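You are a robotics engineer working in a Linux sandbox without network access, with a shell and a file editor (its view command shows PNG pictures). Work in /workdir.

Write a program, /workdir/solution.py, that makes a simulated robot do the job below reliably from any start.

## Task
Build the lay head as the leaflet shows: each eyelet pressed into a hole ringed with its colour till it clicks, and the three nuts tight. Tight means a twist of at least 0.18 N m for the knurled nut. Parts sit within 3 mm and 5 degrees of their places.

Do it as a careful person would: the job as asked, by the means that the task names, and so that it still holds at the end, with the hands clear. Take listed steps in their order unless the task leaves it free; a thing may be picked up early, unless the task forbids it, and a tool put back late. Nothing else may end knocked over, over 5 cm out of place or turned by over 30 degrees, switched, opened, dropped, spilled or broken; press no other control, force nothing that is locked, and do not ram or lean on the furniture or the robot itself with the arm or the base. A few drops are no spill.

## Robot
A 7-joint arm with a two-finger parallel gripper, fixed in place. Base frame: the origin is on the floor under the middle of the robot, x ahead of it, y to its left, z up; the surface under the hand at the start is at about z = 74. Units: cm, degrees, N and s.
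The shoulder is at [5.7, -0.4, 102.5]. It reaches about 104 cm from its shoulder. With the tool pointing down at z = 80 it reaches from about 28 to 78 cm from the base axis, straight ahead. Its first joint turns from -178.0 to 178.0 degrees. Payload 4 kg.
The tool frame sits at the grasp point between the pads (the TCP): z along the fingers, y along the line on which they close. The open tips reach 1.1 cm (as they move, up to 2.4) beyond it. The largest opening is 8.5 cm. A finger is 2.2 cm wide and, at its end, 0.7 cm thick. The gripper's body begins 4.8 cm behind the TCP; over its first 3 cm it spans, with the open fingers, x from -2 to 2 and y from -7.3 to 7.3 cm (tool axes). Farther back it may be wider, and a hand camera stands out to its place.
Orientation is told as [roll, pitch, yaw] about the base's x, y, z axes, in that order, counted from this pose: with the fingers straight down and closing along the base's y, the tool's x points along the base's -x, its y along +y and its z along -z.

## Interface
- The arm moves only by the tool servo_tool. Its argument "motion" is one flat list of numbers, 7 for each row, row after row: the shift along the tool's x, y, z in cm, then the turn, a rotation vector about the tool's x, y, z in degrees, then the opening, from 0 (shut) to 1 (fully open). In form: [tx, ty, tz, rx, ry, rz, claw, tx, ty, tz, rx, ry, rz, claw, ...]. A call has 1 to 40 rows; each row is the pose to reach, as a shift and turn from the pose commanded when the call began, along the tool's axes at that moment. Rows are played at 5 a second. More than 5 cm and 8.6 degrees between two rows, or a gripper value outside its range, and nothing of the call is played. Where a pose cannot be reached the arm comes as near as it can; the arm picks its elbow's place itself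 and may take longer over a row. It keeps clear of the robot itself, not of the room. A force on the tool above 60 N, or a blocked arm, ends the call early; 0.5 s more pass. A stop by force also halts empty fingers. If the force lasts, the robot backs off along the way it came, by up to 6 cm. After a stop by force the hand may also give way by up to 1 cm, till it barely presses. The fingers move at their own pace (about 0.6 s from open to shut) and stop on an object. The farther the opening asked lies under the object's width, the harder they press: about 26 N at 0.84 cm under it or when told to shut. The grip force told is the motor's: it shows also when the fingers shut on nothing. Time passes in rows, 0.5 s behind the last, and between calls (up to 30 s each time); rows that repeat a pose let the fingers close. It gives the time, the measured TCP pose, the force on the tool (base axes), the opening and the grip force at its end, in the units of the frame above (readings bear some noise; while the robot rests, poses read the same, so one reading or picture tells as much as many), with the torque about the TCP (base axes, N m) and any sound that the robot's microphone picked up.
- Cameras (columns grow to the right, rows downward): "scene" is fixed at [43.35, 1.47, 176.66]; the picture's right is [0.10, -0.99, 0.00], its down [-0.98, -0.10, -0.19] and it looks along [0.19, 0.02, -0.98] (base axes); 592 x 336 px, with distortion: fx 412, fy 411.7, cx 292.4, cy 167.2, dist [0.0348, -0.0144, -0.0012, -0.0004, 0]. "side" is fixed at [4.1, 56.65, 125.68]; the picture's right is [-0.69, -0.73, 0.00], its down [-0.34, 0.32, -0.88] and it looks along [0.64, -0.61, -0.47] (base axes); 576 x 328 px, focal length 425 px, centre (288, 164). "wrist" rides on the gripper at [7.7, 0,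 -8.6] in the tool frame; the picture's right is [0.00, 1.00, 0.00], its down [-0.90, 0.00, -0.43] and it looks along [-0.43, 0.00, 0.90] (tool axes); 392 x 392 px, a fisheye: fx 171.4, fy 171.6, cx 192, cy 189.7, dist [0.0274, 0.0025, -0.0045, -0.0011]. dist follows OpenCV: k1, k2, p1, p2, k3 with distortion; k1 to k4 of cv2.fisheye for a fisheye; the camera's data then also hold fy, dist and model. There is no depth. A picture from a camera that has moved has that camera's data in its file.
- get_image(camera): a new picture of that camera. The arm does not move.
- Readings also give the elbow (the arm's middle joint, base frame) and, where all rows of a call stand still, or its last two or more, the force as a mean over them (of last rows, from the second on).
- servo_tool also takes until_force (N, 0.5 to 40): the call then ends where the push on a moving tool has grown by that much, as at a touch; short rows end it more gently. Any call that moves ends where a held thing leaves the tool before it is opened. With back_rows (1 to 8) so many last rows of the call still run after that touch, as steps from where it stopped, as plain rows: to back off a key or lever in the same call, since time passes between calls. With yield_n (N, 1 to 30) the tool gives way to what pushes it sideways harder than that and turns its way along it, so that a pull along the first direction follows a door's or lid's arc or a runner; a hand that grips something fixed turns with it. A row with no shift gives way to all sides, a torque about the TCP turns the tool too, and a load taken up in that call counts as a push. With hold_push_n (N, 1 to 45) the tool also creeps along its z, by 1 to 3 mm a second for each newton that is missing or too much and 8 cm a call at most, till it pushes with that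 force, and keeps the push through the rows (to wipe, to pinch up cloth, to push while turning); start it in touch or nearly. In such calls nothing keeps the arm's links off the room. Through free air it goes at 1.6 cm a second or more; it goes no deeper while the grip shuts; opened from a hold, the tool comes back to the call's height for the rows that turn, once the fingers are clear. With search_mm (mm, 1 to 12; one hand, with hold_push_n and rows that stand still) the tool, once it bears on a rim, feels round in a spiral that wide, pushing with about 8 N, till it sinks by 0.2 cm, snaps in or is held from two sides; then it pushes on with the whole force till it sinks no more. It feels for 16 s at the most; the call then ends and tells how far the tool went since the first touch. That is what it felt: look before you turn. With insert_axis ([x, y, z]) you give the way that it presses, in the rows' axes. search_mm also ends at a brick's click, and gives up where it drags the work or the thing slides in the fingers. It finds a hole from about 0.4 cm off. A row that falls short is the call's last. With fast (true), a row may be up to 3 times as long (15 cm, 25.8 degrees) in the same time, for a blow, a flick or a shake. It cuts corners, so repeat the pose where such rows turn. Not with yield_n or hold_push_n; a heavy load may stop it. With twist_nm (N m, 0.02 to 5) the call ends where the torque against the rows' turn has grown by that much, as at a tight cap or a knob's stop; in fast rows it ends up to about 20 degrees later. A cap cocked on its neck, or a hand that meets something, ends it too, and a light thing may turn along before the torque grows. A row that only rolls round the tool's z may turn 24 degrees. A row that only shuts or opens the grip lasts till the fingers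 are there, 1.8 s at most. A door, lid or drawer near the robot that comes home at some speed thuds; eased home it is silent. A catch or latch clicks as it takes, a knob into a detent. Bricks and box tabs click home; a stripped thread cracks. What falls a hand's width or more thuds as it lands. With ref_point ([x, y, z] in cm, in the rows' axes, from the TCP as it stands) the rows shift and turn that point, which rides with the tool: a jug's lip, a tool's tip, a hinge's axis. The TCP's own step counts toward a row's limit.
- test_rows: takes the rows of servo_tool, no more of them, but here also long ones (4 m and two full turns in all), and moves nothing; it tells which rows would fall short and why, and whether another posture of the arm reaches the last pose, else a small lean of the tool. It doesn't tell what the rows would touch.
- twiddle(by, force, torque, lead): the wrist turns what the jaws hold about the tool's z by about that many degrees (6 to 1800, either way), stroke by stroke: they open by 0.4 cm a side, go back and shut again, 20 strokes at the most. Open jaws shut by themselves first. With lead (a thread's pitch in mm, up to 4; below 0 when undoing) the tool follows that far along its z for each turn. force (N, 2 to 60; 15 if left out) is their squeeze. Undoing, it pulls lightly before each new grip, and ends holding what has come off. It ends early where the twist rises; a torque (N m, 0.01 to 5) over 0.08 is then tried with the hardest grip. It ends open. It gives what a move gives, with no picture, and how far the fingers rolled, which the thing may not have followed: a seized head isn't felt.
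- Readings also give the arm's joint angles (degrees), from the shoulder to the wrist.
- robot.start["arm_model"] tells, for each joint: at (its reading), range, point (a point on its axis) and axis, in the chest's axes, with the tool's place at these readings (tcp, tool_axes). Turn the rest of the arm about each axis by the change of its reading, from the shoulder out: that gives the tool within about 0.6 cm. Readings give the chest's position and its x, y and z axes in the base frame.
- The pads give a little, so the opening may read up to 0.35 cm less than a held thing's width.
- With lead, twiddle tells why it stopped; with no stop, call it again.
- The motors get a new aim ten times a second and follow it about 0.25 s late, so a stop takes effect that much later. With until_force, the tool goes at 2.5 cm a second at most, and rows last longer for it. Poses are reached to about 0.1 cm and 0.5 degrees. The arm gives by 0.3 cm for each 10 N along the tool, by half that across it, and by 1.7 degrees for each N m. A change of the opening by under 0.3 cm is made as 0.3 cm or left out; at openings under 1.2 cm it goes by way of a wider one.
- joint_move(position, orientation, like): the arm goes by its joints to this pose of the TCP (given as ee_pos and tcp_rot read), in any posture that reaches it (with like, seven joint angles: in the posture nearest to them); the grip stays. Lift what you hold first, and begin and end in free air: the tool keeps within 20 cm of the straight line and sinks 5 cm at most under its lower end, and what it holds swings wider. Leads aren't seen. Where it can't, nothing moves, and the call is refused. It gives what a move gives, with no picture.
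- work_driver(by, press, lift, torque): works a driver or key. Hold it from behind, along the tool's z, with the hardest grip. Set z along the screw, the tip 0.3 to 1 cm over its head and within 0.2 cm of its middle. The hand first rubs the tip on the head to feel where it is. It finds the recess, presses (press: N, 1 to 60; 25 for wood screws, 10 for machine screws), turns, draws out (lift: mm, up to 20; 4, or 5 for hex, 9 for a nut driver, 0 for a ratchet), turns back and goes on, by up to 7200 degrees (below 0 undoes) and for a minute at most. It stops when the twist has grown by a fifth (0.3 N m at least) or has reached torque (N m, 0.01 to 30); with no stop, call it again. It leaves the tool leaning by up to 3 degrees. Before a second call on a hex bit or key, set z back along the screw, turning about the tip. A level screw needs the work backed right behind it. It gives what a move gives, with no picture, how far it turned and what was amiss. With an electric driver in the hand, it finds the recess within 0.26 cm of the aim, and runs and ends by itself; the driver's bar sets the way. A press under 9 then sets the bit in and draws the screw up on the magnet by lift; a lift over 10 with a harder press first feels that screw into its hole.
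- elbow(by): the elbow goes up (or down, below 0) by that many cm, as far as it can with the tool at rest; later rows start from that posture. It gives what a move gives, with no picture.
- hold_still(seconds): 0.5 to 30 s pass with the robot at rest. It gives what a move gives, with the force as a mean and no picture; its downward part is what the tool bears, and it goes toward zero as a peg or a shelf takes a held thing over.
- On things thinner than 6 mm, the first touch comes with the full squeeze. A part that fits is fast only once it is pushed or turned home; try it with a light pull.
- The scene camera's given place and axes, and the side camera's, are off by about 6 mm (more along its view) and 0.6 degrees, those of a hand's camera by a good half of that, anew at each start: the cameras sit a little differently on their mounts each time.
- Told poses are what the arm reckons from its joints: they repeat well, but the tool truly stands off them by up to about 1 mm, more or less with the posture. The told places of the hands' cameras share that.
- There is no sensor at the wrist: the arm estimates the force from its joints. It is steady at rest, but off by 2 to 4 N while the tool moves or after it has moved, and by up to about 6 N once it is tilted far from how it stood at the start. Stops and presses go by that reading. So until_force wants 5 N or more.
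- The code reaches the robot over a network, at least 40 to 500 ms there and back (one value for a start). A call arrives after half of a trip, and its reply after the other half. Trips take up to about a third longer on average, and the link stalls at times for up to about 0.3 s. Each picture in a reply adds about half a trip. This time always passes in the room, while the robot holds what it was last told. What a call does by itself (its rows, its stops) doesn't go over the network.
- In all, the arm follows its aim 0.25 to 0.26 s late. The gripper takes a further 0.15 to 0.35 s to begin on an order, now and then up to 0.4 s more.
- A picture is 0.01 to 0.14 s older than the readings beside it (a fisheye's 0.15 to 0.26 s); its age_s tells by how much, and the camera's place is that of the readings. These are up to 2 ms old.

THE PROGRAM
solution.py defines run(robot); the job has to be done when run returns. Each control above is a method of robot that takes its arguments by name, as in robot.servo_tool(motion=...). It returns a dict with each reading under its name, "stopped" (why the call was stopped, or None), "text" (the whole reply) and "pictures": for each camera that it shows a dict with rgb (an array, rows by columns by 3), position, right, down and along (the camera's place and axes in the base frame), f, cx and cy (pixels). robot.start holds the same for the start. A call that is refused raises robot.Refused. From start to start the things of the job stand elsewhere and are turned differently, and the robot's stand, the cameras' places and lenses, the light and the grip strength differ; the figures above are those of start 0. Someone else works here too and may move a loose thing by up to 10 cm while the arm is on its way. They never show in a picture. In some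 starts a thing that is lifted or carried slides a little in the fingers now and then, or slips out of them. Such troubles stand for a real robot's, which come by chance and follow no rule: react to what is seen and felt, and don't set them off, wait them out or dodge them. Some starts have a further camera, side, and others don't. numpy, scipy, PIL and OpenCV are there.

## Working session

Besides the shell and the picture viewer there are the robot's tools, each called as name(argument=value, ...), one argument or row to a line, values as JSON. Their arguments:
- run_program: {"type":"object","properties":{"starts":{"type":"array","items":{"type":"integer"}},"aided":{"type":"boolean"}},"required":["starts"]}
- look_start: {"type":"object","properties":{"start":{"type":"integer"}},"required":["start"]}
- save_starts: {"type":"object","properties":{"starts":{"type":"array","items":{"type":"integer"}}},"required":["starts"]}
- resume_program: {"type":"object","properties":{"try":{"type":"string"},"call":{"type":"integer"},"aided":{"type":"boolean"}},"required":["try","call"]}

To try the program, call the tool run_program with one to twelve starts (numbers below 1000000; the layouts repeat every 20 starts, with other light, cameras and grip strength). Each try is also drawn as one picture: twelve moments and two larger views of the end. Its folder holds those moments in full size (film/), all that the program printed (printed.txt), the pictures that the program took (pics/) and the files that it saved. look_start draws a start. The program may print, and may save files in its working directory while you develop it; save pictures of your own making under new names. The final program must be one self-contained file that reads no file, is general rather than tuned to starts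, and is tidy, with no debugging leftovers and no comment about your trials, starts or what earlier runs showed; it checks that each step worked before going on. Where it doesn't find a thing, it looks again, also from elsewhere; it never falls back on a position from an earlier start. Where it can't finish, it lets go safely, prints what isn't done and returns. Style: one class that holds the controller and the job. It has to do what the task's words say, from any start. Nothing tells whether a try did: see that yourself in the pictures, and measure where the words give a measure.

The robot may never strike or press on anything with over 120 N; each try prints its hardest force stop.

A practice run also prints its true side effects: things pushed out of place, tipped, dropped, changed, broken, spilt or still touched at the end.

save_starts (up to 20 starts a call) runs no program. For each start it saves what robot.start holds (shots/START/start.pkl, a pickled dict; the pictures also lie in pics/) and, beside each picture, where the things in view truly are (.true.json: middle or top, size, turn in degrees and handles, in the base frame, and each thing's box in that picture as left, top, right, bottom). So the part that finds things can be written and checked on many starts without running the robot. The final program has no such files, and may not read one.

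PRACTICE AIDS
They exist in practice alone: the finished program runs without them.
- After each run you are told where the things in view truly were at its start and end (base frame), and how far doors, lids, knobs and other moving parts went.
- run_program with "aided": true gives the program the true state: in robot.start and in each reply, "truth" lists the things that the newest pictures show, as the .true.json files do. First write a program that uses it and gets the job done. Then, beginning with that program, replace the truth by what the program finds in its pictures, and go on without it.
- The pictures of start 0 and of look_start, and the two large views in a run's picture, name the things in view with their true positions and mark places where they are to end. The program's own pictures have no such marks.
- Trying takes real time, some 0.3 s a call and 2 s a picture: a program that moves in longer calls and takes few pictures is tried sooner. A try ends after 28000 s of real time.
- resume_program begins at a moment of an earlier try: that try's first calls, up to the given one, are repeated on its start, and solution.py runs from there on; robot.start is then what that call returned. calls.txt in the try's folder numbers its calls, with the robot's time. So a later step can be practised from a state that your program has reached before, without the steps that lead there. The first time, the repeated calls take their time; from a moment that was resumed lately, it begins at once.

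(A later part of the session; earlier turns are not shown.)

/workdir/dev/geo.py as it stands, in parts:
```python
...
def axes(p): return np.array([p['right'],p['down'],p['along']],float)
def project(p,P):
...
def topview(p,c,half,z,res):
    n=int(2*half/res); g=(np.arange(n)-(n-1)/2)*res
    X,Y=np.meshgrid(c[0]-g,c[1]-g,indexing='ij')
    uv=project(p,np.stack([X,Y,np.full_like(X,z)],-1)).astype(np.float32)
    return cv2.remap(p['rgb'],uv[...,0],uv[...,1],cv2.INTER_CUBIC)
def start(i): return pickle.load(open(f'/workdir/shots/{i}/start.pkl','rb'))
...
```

View /tmp/a.png

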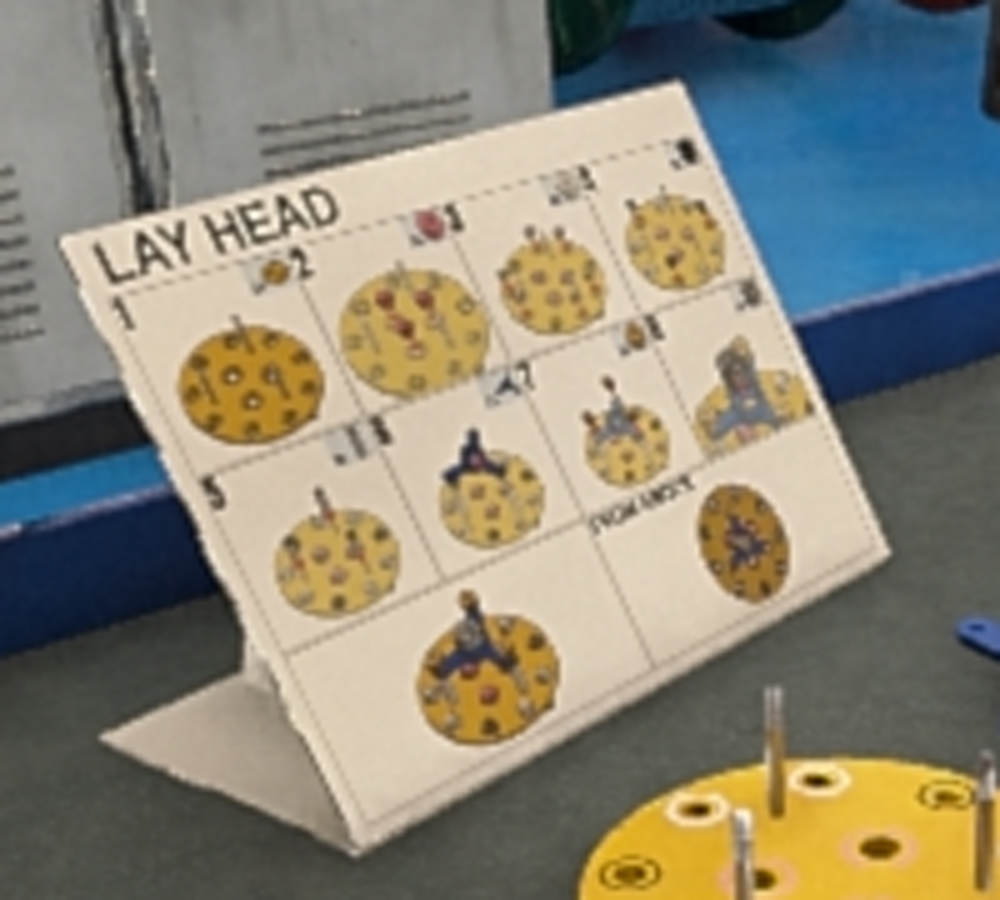

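View /tmp/b.png

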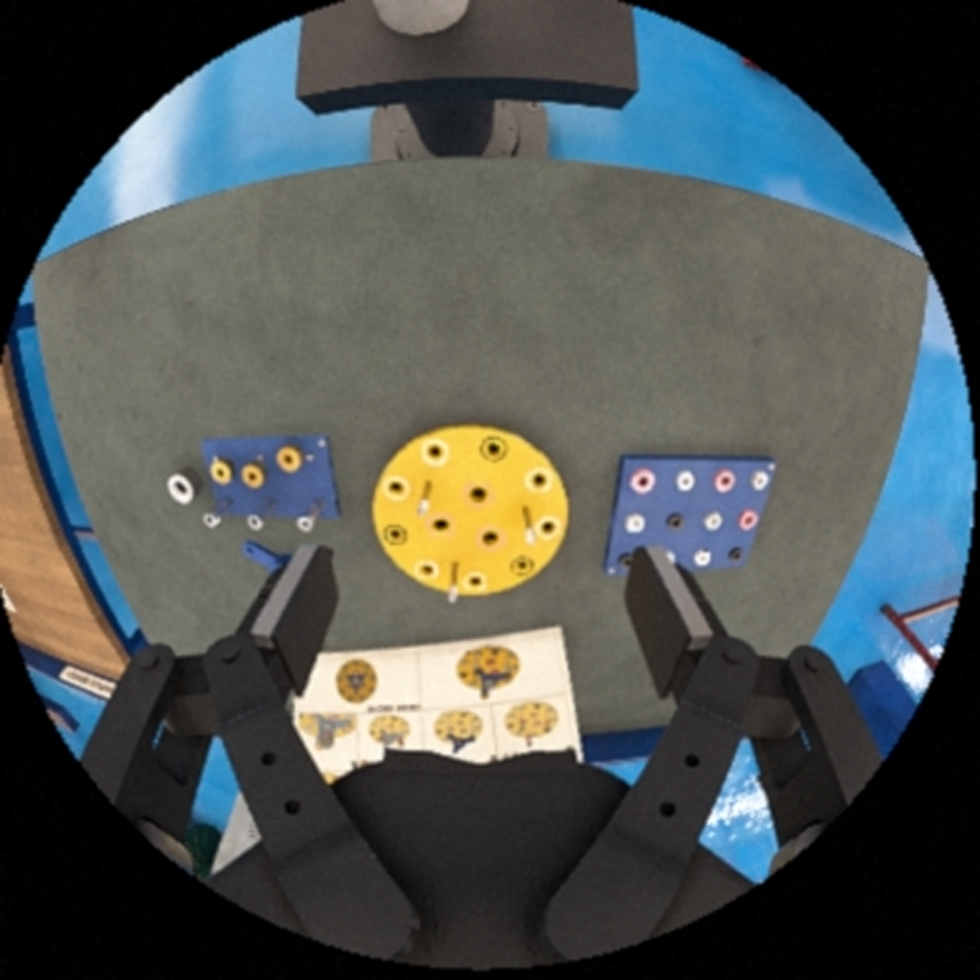

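```bash
cd /workdir; cat > dev/base.py <<'E'
import numpy as np, cv2, pickle, time
from scipy.spatial.transform import Rotation as Rot
R0=np.diag([-1.,1,-1])
def RR(rpy): return Rot.from_euler('xyz',rpy,degrees=True).as_matrix()@R0
class B:
    def __init__(s,robot):
        s.r=robot; s.last=robot.start; s.claw=min(1,robot.start['finger_gap']/8.5); s.n=0
    @property
    def p(s): return np.array(s.last['ee_pos'],float)
    @property
    def R(s): return RR(s.last['tcp_rot'])
    def rows(s,p,R,claw,step=4.,turn=7.,n=None):
        d=s.R.T@(np.asarray(p,float)-s.p); w=Rot.from_matrix(s.R.T@R).as_rotvec(degrees=True)
        n=n or int(max(1,np.ceil(np.linalg.norm(d)/step),np.ceil(np.linalg.norm(w)/turn)))
        return [[*(d*k/n),*(w*k/n),claw] for k in range(1,n+1)]
    def servo(s,rows,**kw):
        s.last=s.r.servo_tool(motion=[float(x) for r in rows for x in r],**kw); s.claw=rows[-1][6]
        l=s.last; print('t',l['time_s'],l['ee_pos'],l['tcp_rot'],'F',l['ft_force'],'M',l['moment'],'gap',l['finger_gap'],l['finger_force'],l['stopped'],{k:v for k,v in l.items() if k not in ('time_s','ee_pos','tcp_rot','ft_force','moment','finger_gap','finger_force','stopped','text','pictures','truth','elbow','chest position','chest axes')})
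        return l
    def go(s,p,R=None,claw=None,step=4.,turn=7.,**kw):
        R=s.R if R is None else R; claw=s.claw if claw is None else claw
        return s.servo(s.rows(p,R,claw,step,turn),**kw)
    def pic(s,name,cam='wrist'):
        o=s.r.get_image(camera=cam); p=o['pictures'][cam]
        pickle.dump(dict(p,ee=s.p,R=s.R,truth=o.get('truth')),open(name+'.pkl','wb')); return p
E
cat dev/base.py > solution.py; cat >> solution.py <<'E'
def run(robot):
    b=B(robot)
    BL=np.array([82.1,16.9,74.6]); BR=np.array([90.2,-24.7,74.6]); u=(BR-BL)/np.linalg.norm(BR-BL)
    back=np.cross([0,0,1],u); tilt=np.radians(30)
    up=np.cos(tilt)*np.array([0,0,1])+np.sin(tilt)*back; n=np.cross(u,up)
    yaw=np.degrees(np.arctan2(back[1],back[0]))
    R=RR([0,-30,yaw]); print(n, R@[-0.43,0,0.9])
    l=b.go([55,5,105],R); print(l['text']); print(l.keys(), l['pictures'].keys())
    k=0
    for a,h in [(6,22),(16,22),(26,22),(36,22),(36,14),(26,14),(16,14),(6,14),(11,9),(31,9)]:
        cam=BL+u*a+up*h+n*17
        b.go(cam-R@[7.7,0,-8.6],R); b.pic(f'leaf{k}'); k+=1
    b.go([60,0,100],RR([0,0,0]))
    for nm,p in [('plate',[63.4,4.6,88]),('plate2',[70,4.6,88]),('eye',[64,32,86]),('nut',[58,-20,86]),('nut2',[66,-20,86]),('car',[74,-20,86]),('die',[60,-32,84])]:
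        b.go(p,RR([0,0,0])); b.pic(nm)
E
```

```text
(no output)
```

run_program(
  starts=[0],
  aided=true,
)

```text
start 0: the program ran to its end; ended at 36 s after 36 calls; force stops 0; side effects: none; picture: runs/002_start0/film.png
truly, at the start (base frame, cm): lay plate middle [63.4, 4.6, 78.4], turned -107.0 degrees; die carrier middle [74.7, -20.1, 75.1], turned -91.0 degrees; closing die middle [59.5, -32.5, 75.4], turned -90.0 degrees; long spacer middle [62.0, -13.5, 77.3], turned -90.0 degrees; long spacer middle [62.0, -20.0, 77.3], turned -90.0 degrees; long spacer middle [62.0, -26.5, 77.3], turned -90.0 degrees; pink eyelet middle [58.5, 34.8, 75.6], turned -90.0 degrees; pink eyelet middle [64.1, 40.2, 75.6], turned -90.0 degrees; pink eyelet middle [58.5, 24.0, 75.6], turned -90.0 degrees; black eyelet middle [64.1, 29.4, 75.6], turned -90.0 degrees; white eyelet middle [69.7, 34.8, 75.6], turned -90.0 degrees; white eyelet middle [58.5, 40.2, 75.6], turned -90.0 degrees; black eyelet middle [69.7, 24.0, 75.6], turned -90.0 degrees; white eyelet middle [58.5, 29.4, 75.6], turned -90.0 degrees; white eyelet middle [64.1, 34.8, 75.6], turned -90.0 degrees; black eyelet middle [69.7, 40.2, 75.6], turned -90.0 degrees
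truly, at the end (base frame, cm): lay plate middle [63.4, 4.6, 78.4], turned -107.0 degrees; die carrier middle [74.7, -20.1, 75.1], turned -91.0 degrees; closing die middle [59.5, -32.5, 75.4], turned -90.0 degrees; long spacer middle [62.0, -13.5, 77.3], turned -90.0 degrees; long spacer middle [62.0, -20.0, 77.3], turned -90.0 degrees; long spacer middle [62.0, -26.5, 77.3], turned -90.0 degrees; pink eyelet middle [58.5, 34.8, 75.6], turned -90.0 degrees; pink eyelet middle [64.1, 40.2, 75.6], turned -90.0 degrees; pink eyelet middle [58.5, 24.0, 75.6], turned -90.0 degrees; black eyelet middle [64.1, 29.4, 75.6], turned -90.0 degrees; white eyelet middle [69.7, 34.8, 75.6], turned -90.0 degrees; white eyelet middle [58.5, 40.2, 75.6], turned -90.0 degrees; black eyelet middle [69.7, 24.0, 75.6], turned -90.0 degrees; white eyelet middle [58.5, 29.4, 75.6], turned -90.0 degrees; white eyelet middle [64.1, 34.8, 75.6], turned -90.0 degrees; black eyelet middle [69.7, 40.2, 75.6], turned -90.0 degrees
8.51 0.0 None {'joint angles': [-19.7, 81.2, -92.5, 55.6, 97.3, 69.8, 153.2], "joints allow a turn about the tool's z of": [330.0, -20.0]}
t 19.8 [87.67, -8.69, 87.37] [-0.1, -29.7, 10.7] F [0.8, 1.3, 0.4] M [-0.09, 0.1, -0.09] gap 8.51 0.1 None {'joint angles': [-26.4, 82.3, -94.6, 41.1, 90.8, 69.2, 175.3], 'out of reach, approached as far as the arm can': 'row 5 (row 5: joint 7 at its end (1 is at the shoulder); short by 1.5 cm and 0.0 degrees)', "joints allow a turn about the tool's z of": [350.0, 0.0]}
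t 22.1 [60.0, 0.06, 99.92] [-0.4, -0.4, -0.2] F [1.8, -0.9, 0.9] M [0.16, 0.26, -0.04] gap 8.51 0.1 None {'joint angles': [-30.9, 60.8, -92.0, 67.6, 63.8, 102.3, 139.7], "joints allow a turn about the tool's z of": [350.0, -40.0]}
t 23.4 [63.29, 4.68, 88.02] [0.0, 0.2, 0.3] F [2.1, 1.2, -0.1] M [-0.08, 0.35, -0.07] gap 8.51 0.1 None {'joint angles': [-24.9, 70.4, -85.1, 70.1, 69.8, 92.3, 135.6], "joints allow a turn about the tool's z of": [360.0, -40.0]}
t 25.3 [70.0, 4.54, 87.98] [0.2, -0.1, -0.2] F [1.1, 0.1, -0.1] M [0.01, 0.25, -0.11] gap 8.51 0.0 None {'joint angles': [-17.1, 73.2, -83.4, 50.5, 72.8, 95.5, 146.5], "joints allow a turn about the tool's z of": [340.0, -30.0]}
t 27.5 [63.98, 31.98, 86.02] [-0.1, 0.1, 0.2] F [1.8, 0.7, -0.4] M [-0.17, 0.14, -0.19] gap 8.51 0.1 None {'joint angles': [10.8, 74.6, -79.3, 44.1, 71.7, 94.0, 126.1], "joints allow a turn about the tool's z of": [310.0, -50.0]}
t 31.0 [57.9, -20.09, 85.88] [0.5, 0.0, -0.1] F [1.3, 2.3, 0.2] M [-0.21, 0.29, -0.04] gap 8.51 0.1 None {'joint angles': [-53.2, 73.8, -88.6, 76.3, 73.4, 92.3, 156.7], "joints allow a turn about the tool's z of": [360.0, -20.0]}
t 32.3 [66.01, -19.91, 85.89] [0.0, 0.2, 0.0] F [-0.1, 0.7, -1.1] M [-0.06, -0.08, -0.18] gap 8.51 0.0 None {'joint angles': [-41.2, 75.5, -85.7, 55.0, 75.7, 95.0, 166.1], "joints allow a turn about the tool's z of": [360.0, -10.0]}
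t 34.3 [71.48, -20.01, 86.04] [-0.3, -0.1, 0.0] F [1.0, 0.6, -0.7] M [-0.04, 0.18, -0.07] gap 8.51 0.1 None {'joint angles': [-30.8, 81.2, -99.4, 35.0, 92.9, 102.5, 175.4], 'out of reach, approached as far as the arm can': 'row 2 (row 2: joint 7 at its end (1 is at the shoulder); short by 2.5 cm and 0.0 degrees)', "joints allow a turn about the tool's z of": [350.0, 0.0]}
t 36.0 [60.03, -31.86, 84.04] [-0.2, -0.3, 0.1] F [1.8, 1.1, -0.4] M [0.02, 0.27, -0.16] gap 8.51 0.0 None {'joint angles': [-54.4, 82.7, -98.3, 58.8, 88.2, 100.6, 175.0], "joints allow a turn about the tool's z of": [350.0, 0.0]}
```

```bash
cd /workdir; ls runs/002_start0 runs/002_start0/* | head -120; head -c 6000 runs/002_start0/printed.txt; cat runs/002_start0/calls.txt | head
```

```text
runs/002_start0/calls.txt
runs/002_start0/car.pkl
runs/002_start0/die.pkl
runs/002_start0/eye.pkl
runs/002_start0/film.png
runs/002_start0/leaf0.pkl
runs/002_start0/leaf1.pkl
runs/002_start0/leaf2.pkl
runs/002_start0/leaf3.pkl
runs/002_start0/leaf4.pkl
runs/002_start0/leaf5.pkl
runs/002_start0/leaf6.pkl
runs/002_start0/leaf7.pkl
runs/002_start0/leaf8.pkl
runs/002_start0/leaf9.pkl
runs/002_start0/nut.pkl
runs/002_start0/nut2.pkl
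runs/002_start0/plate.pkl
runs/002_start0/plate2.pkl
runs/002_start0/printed.txt
runs/002_start0/solution.py

runs/002_start0:
calls.txt
car.pkl
die.pkl
eye.pkl
film
film.png
leaf0.pkl
leaf1.pkl
leaf2.pkl
leaf3.pkl
leaf4.pkl
leaf5.pkl
leaf6.pkl
leaf7.pkl
leaf8.pkl
leaf9.pkl
nut.pkl
nut2.pkl
pics
plate.pkl
plate2.pkl
printed.txt
solution.py

runs/002_start0/film:
00_0s.png
01_7s.png
02_7s.png
03_13s.png
04_20s.png
05_20s.png
06_25s.png
07_25s.png
08_31s.png
09_36s.png
10_36s.png
11_36s.png

runs/002_start0/pics:
000_scene.json
000_scene.png
000_side.json
000_side.png
000_wrist.json
000_wrist.png
004_wrist.json
004_wrist.png
006_wrist.json
006_wrist.png
008_wrist.json
008_wrist.png
010_wrist.json
010_wrist.png
012_wrist.json
012_wrist.png
015_wrist.json
015_wrist.png
017_wrist.json
017_wrist.png
019_wrist.json
019_wrist.png
021_wrist.json
021_wrist.png
024_wrist.json
024_wrist.png
027_wrist.json
027_wrist.png
030_wrist.json
030_wrist.png
032_wrist.json
032_wrist.png
035_wrist.json
035_wrist.png
037_wrist.json
037_wrist.png
039_wrist.json
039_wrist.png
041_wrist.json
041_wrist.png
[-0.8500613  -0.16551674  0.5       ] [ 0.80723116  0.15717722 -0.56442286]
t 1.6 [54.97, 5.01, 104.98] [-0.1, -29.9, 11.1] F [2.1, 1.9, -0.2] M [-0.12, 0.18, -0.12] gap 8.51 0.0 None {'joint angles': [-50.9, 17.6, -68.4, 105.1, 26.7, 40.2, 162.6], "joints allow a turn about the tool's z of": [360.0, -50.0]}
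time_s: 1.6
ee_pos: [54.97, 5.01, 104.98]
tcp_rot: [-0.1, -29.9, 11.1]
ft_force: [2.1, 1.9, -0.2]
moment: [-0.12, 0.18, -0.12]
finger_gap: 8.51
finger_force: 0.0
joint angles: [-50.9, 17.6, -68.4, 105.1, 26.7, 40.2, 162.6]
elbow: [12.91, -10.0, 142.8]
joints allow a turn about the tool's z of: [360.0, -50.0]
chest position: [-0.03, -0.01, 102.48]
chest axes: [[1.0, 0.0, 0.0], [0.0, 1.0, 0.0], [0.0, 0.0, 1.0]]
dict_keys(['stopped', 'text', 'time_s', 'ee_pos', 'tcp_rot', 'ft_force', 'moment', 'finger_gap', 'finger_force', 'joint angles', 'elbow', "joints allow a turn about the tool's z of", 'chest position', 'chest axes', 'truth', 'pictures']) dict_keys([])
t 7.1 [90.18, 12.45, 98.59] [0.0, -30.6, 11.1] F [0.9, 1.2, -0.5] M [0.0, 0.02, -0.08] gap 8.51 0.1 None {'joint angles': [3.5, 73.9, -102.6, 12.3, 101.4, 77.9, 175.1], "joints allow a turn about the tool's z of": [350.0, 0.0]}
t 8.0 [90.2, 12.41, 98.57] [0.0, -30.6, 11.1] F [0.9, 1.1, -0.4] M [0.01, 0.03, -0.08] gap 8.51 0.1 None {'joint angles': [3.4, 74.0, -102.5, 12.5, 101.4, 77.9, 174.9], 'out of reach, approached as far as the arm can': 'row 1 (row 1: joint 7 at its end (1 is at the shoulder); short by 3.4 cm and 1.0 degrees)', "joints allow a turn about the tool's z of": [350.0, 0.0]}
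t 9.0 [90.42, 10.21, 98.47] [0.0, -30.6, 10.6] F [2.1, 2.3, -0.4] M [-0.25, 0.25, -0.25] gap 8.51 0.0 None {'joint angles': [1.3, 74.1, -102.1, 13.5, 100.4, 77.8, 175.5], 'out of reach, approached as far as the arm can': 'row 1 (row 1: joint 7 at its end (1 is at the shoulder); short by 1.2 cm and 0.0 degrees)', "joints allow a turn about the tool's z of": [350.0, 0.0]}
t 10.7 [90.63, 8.34, 98.47] [0.0, -31.1, 10.6] F [0.6, 2.6, -0.5] M [-0.21, -0.11, -0.24] gap 8.51 0.0 None {'joint angles': [-1.4, 74.3, -101.9, 16.0, 99.4, 77.3, 175.6], 'out of reach, approached as far as the arm can': 'row 1 (row 1: joint 7 at its end (1 is at the shoulder); short by 2.1 cm and 1.0 degrees)', "joints allow a turn about the tool's z of": [350.0, 0.0]}
t 11.9 [90.67, 4.62, 97.39] [0.0, -31.1, 10.6] F [0.5, 2.8, -0.1] M [-0.31, -0.01, -0.2] gap 8.51 0.0 None {'joint angles': [-6.3, 75.3, -101.5, 20.3, 97.7, 76.7, 176.1], 'out of reach, approached as far as the arm can': 'row 2 (row 2: joint 7 at its end (1 is at the shoulder); short by 3.9 cm and 1.0 degrees)', "joints allow a turn about the tool's z of": [350.0, 0.0]}
t 13.0 [90.47, 0.86, 95.69] [-0.2, -31.2, 10.3] F [1.6, 2.1, -0.3] M [-0.03, 0.19, -0.22] gap 8.51 0.1 None {'joint angles': [-12.0, 76.1, -96.8, 26.0, 92.5, 74.3, 175.4], 'out of reach, approached as far as the arm can': 'row 2 (row 2: joint 7 at its end (1 is at the shoulder); short by 2.8 cm and 1.0 degrees)', "joints allow a turn about the tool's z of": [350.0, 0.0]}
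t 14.1 [88.27, 1.82, 91.58] [-0.2, -30.0, 11.3] F [2.3, 1.5, -0.8] M [0.0, 0.06, -0.07] gap 8.51 0.1 None {'joint angles': [-17.1, 78.6, -94.4, 39.6, 92.5, 72.3, 167.6], "joints allow a turn about the tool's z of": [340.0, 0.0]}
t 16.3 [86.55, 11.53, 91.72] [0.5, -30.1, 10.7] F [1.1, 1.0, -0.1] M [0.0, 0.08, -0.16] gap 8.51 0.0 None {'joint angles': [-11.0, 77.8, -93.1, 44.4, 95.2, 73.0, 155.9], "joints allow a turn about the tool's z of": [330.0, -20.0]}
t 17.4 [84.88, 6.43, 87.24] [0.0, -30.2, 11.2] F [1.9, 1.7, 0.0] M [-0.18, 0.12, -0.15] gap 8.51 0.0 None {'joint angles': [-19.7, 81.2, -92.5, 55.6, 97.3, 69.8, 153.2], "joints allow a turn about the tool's z of": [330.0, -20.0]}
t 19.8 [87.67, -8.69, 87.37] [-0.1, -29.7, 10.7] F [0.8, 1.3, 0.4] M [-0.09, 0.1, -0.09] gap 8.51 0.1 None {'joint angles': [-26.4, 82.3, -94.6, 41.1, 90.8, 69.2, 175.3], 'out of reach, approached as far as the arm can': 'row 5 (row 5: joint 7 at its end (1 is at the shoulder); short by 1.5 cm and 0.0 degrees)', "joints allow a turn about the tool's z of": [350.0, 0.0]}
t 22.1 [60.0, 0.06, 99.92] [-0.4, -0.4, -0.2] F [1.8, -0.9, 0.9] M [0.16, 0.26, -0.04] gap 8.51 0.1 None {'joint angles': [-30.9, 60.8, -92.0, 67.6, 63.8, 102.3, 139.7], "joints allow a turn about the tool's z of": [350.0, -40.0]}
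t 23.4 [63.29, 4.68, 88.02] [0.0, 0.2, 0.3] F [2.1, 1.2, -0.1] M [-0.08, 0.35, -0.07] gap 8.51 0.1 None {'joint angles': [-24.9, 70.4, -85.1, 70.1, 69.8, 92.3, 135.6], "joints allow a turn about the tool's z of": [360.0, -40.0]}
t 25.3 [70.0, 4.54, 87.98] [0.2, -0.1, -0.2] F [1.1, 0.1, -0.1] M [0.01, 0.25, -0.11] gap 8.51 0.0 None {'joint angles': [-17.1, 73.2, -83.4, 50.5, 72.8, 95.5, 146.5], "joints allow a turn about the tool's z of": [340.0, -30.0]}
t 27.5 [63.98, 31.98, 86.02] [-0.1, 0.1, 0.2] F [1.8, 0.7, -0.4] M [-0.17, 0.14, -0.19] gap 8.51 0.1 None {'joint angles': [10.8, 74.6, -79.3, 44.1, 71.7, 94.0, 126.1], "joints allow a turn about the tool's z of": [310.0, -50.0]}
t 31.0 [57.9, -20.09, 85.88] [0.5, 0.0, -0.1] F [1.3, 2.3, 0.2] M [-0.21, 0.29, -0.04] gap 8.51 0.1 None {'joint angles': [-53.2, 73.8, -88.6, 76.3, 73.4, 92.3, 156.7], "joints allow a turn about the tool's z of": [360.0, -20.0]}
t 32.3 [66.01, -19.91, 85.89] [0.0, 0.2, 0.0] F [-0.1, 0.7, -1.1] M [-0.06, -0.08, -0.18] gap 8.51 0.0 None {'joint angles': [-41.2, 75.5, -85.7, 55.0, 75.7, 95.0, 166.1], "joints allow a turn about the tool's z of": [360.0, -10.0]}
t 34.3 [71.48, -20.01, 86.04] [-0.3, -0.1, 0.0] F [1.0, 0.6, -0.7] M [-0.04, 0.18, -0.07] gap 8.51 0.1 None {'joint angles': [-30.8, 81.2, -99.4, 35.0, 92.9, 102.5, 175.4], 'out of reach, approached as far as the arm can': 'row 2 (row 2: joint 7 at its end (1 is at the shoulder); short by 2.5 cm and 0.0 degrees)', "joints allow a turn about the tool's z of": [350.0, 0.0]}
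t 36.0 [60.03, -31.86, 84.04] [-0.2, -0.3, 0.1] F [1.8, 1.1, -0.4] M [0.02, 0.27, -0.16] gap 8.51 0.0 None {'joi1 1.6 s servo_tool
2 7.1 s servo_tool
3 7.1 s get_image
4 8.0 s servo_tool
5 8.0 s get_image
6 9.0 s servo_tool
7 9.1 s get_image
8 10.7 s servo_tool
9 10.8 s get_image
10 11.9 s servo_tool
```

```bash
cd /workdir/dev; python3 -c "
from geo import *
import cv2
def persp(p,fov=50,n=640):
    g=np.linspace(-1,1,n)*np.tan(np.radians(fov)); X,Y=np.meshgrid(-g,-g)
    P=np.stack([X,Y,np.ones_like(X)],-1)@axes(p)+p['position']; uv=project(p,P).astype(np.float32)
    return cv2.remap(p['rgb'],uv[...,0],uv[...,1],cv2.INTER_CUBIC)
ims=[persp(pickle.load(open(f'../runs/002_start0/leaf{k}.pkl','rb'))) for k in range(10)]
cv2.imwrite('/tmp/a.png',np.vstack([np.hstack([ims[0],ims[3]]),np.hstack([ims[4],ims[5]])])[...,::-1])
cv2.imwrite('/tmp/b.png',np.vstack([np.hstack([ims[6],ims[7]]),np.hstack([ims[8],ims[9]])])[...,::-1])
"
```

```text
(no output)
```

View /tmp/a.png

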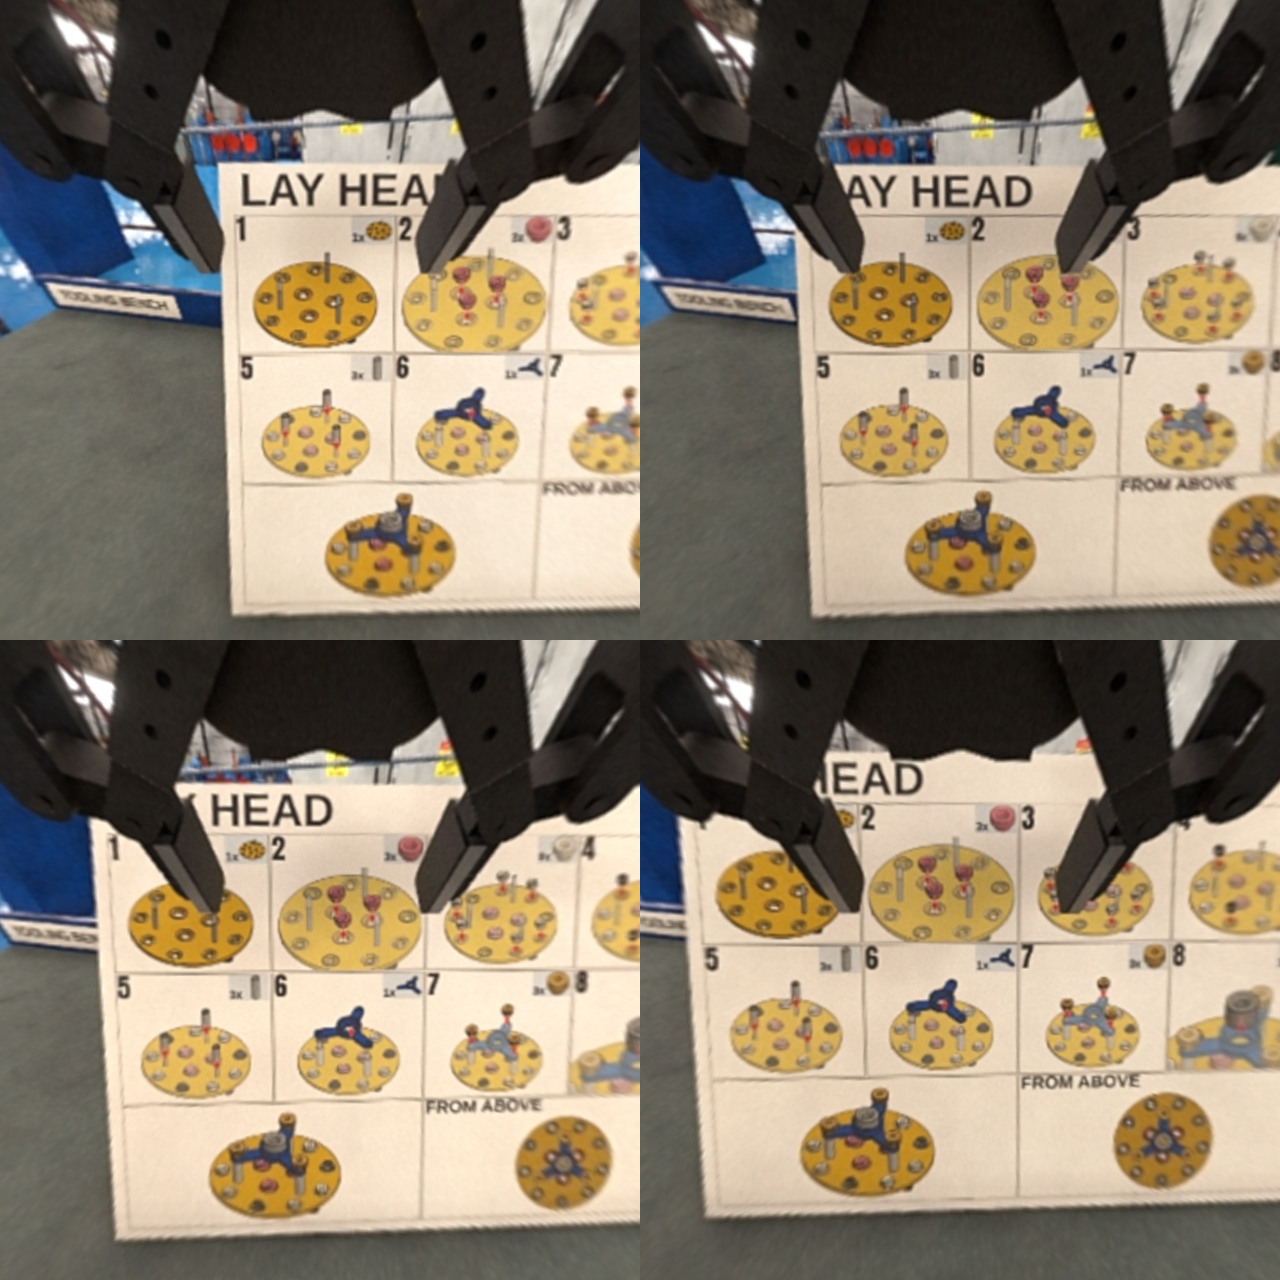

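View /tmp/b.png

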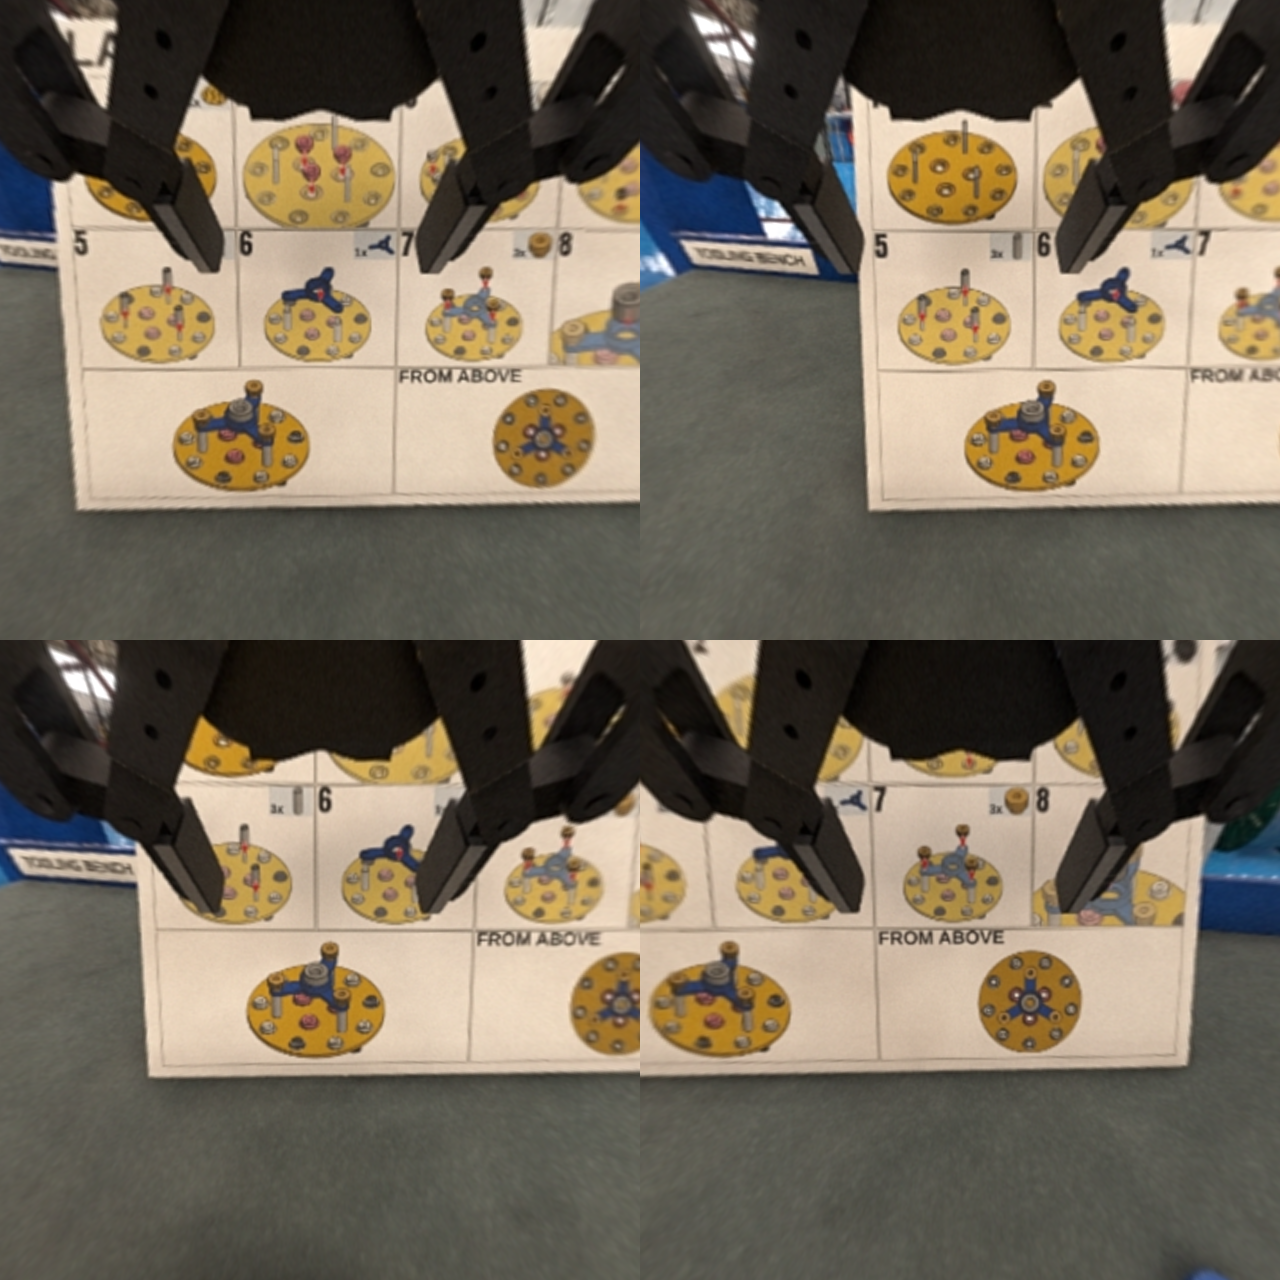

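```bash
cd /workdir/dev; cat > show.py <<'E'
import sys
from geo import *
# show.py out scale cols x0,y0,x1,y1 files...
out,sc,cols,box=sys.argv[1],float(sys.argv[2]),int(sys.argv[3]),sys.argv[4]
ims=[]
for f in sys.argv[5:]:
    im=pickle.load(open(f,'rb'))['rgb'] if f.endswith('pkl') else cv2.imread(f)[...,::-1]
    if box!='-':
        x0,y0,x1,y1=map(int,box.split(',')); im=im[y0:y1,x0:x1]
    im=cv2.resize(np.ascontiguousarray(im),None,fx=sc,fy=sc,interpolation=cv2.INTER_CUBIC)
    cv2.putText(im,f.split('/')[-1],(3,12),0,0.4,(255,255,0),1); ims.append(im)
while len(ims)%cols: ims.append(ims[0]*0)
cv2.imwrite(out,np.vstack([np.hstack(ims[i:i+cols]) for i in range(0,len(ims),cols)])[...,::-1])
E
R=../runs/002_start0; python3 show.py /tmp/a.png 2.2 2 50,50,340,300 $R/plate.pkl $R/plate2.pkl $R/eye.pkl $R/nut.pkl;  python3 show.py /tmp/b.png 2.2 2 50,50,340,300 $R/nut2.pkl $R/car.pkl $R/die.pkl
```

```text
(no output)
```

View /tmp/a.png

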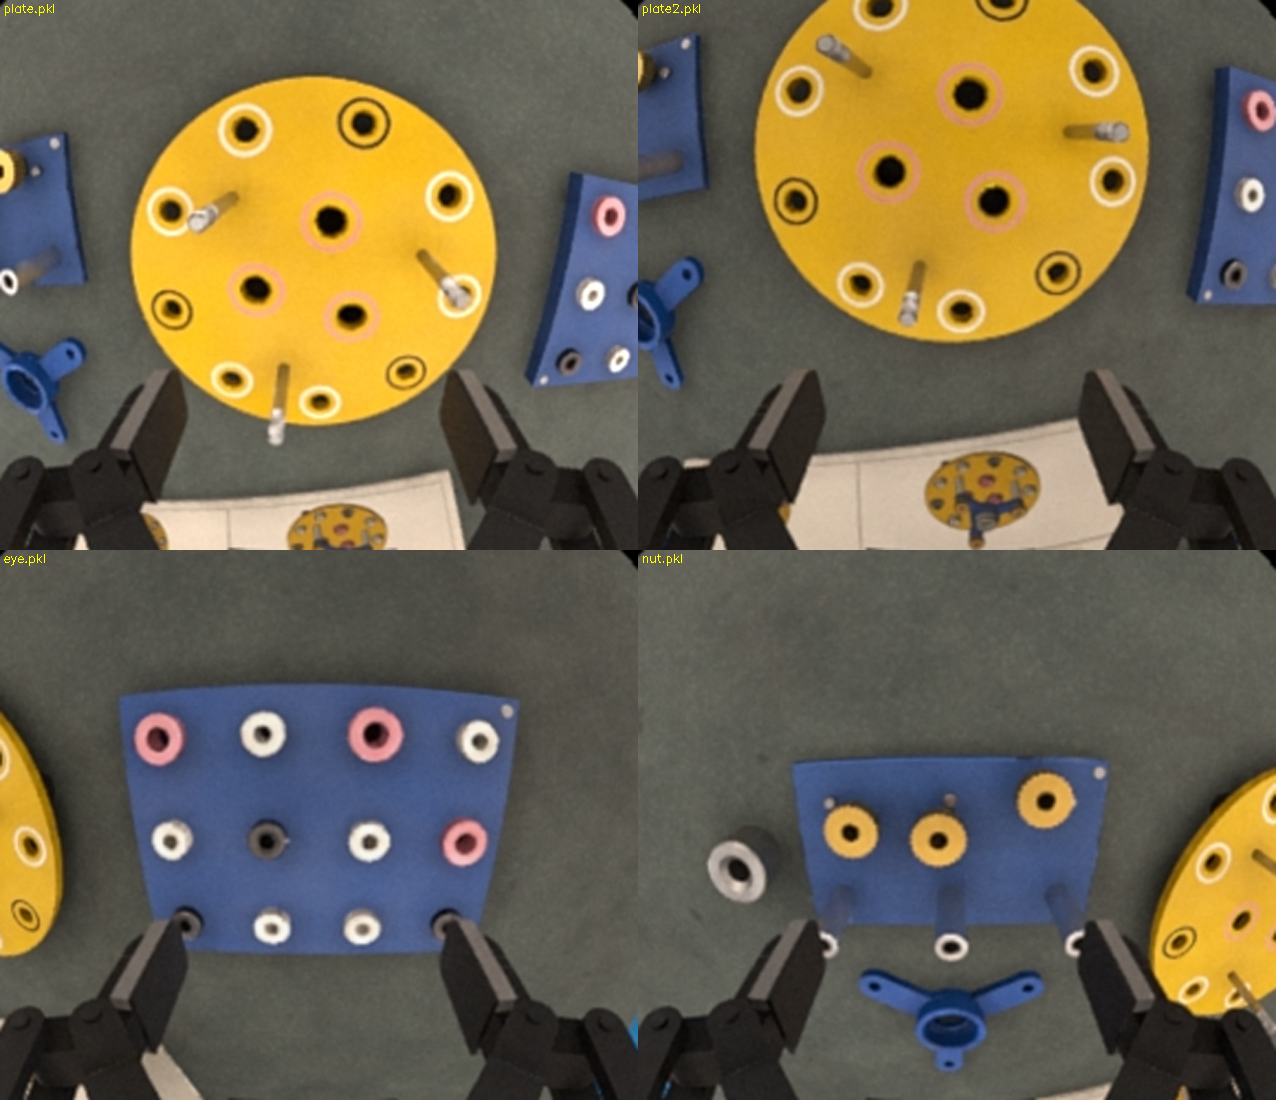

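View /tmp/b.png

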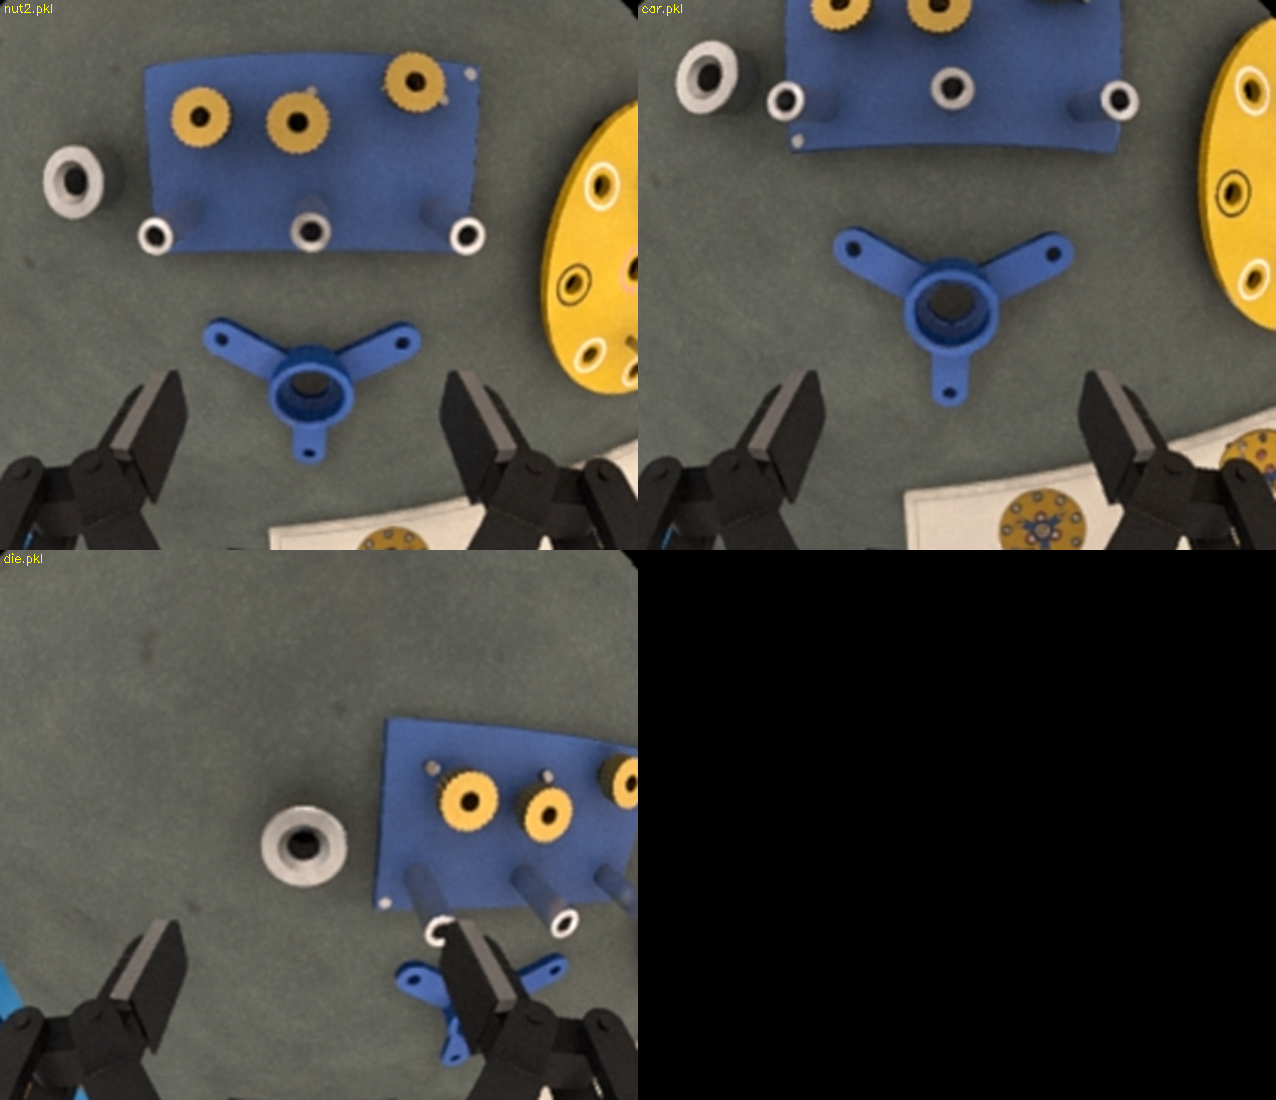

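```bash
cd /workdir/dev; python3 -c "
from geo import *
import cv2
ims=[]
for i in range(20):
    s=start(i)['pictures']
    im=topview(s['wrist'],(66,-22),18,76,0.14)
    cv2.putText(im,str(i),(3,12),0,0.5,(255,255,0),1); ims.append(im)
cv2.imwrite('/tmp/a.png',np.vstack([np.hstack(ims[i:i+5]) for i in range(0,20,5)])[...,::-1])
ims=[]
for i in range(20):
    s=start(i)['pictures']
    p=s['side']; u,v=project(p,[60,-20,76]).astype(int); im=cv2.getRectSubPix(p['rgb'],(84,64),(float(u),float(v)))
    im=cv2.resize(im,None,fx=3,fy=3,interpolation=cv2.INTER_CUBIC)
    cv2.putText(im,str(i),(3,12),0,0.5,(255,255,0),1); ims.append(im)
cv2.imwrite('/tmp/b.png',np.vstack([np.hstack(ims[i:i+5]) for i in range(0,20,5)])[...,::-1])
"
```

```text
(no output)
```

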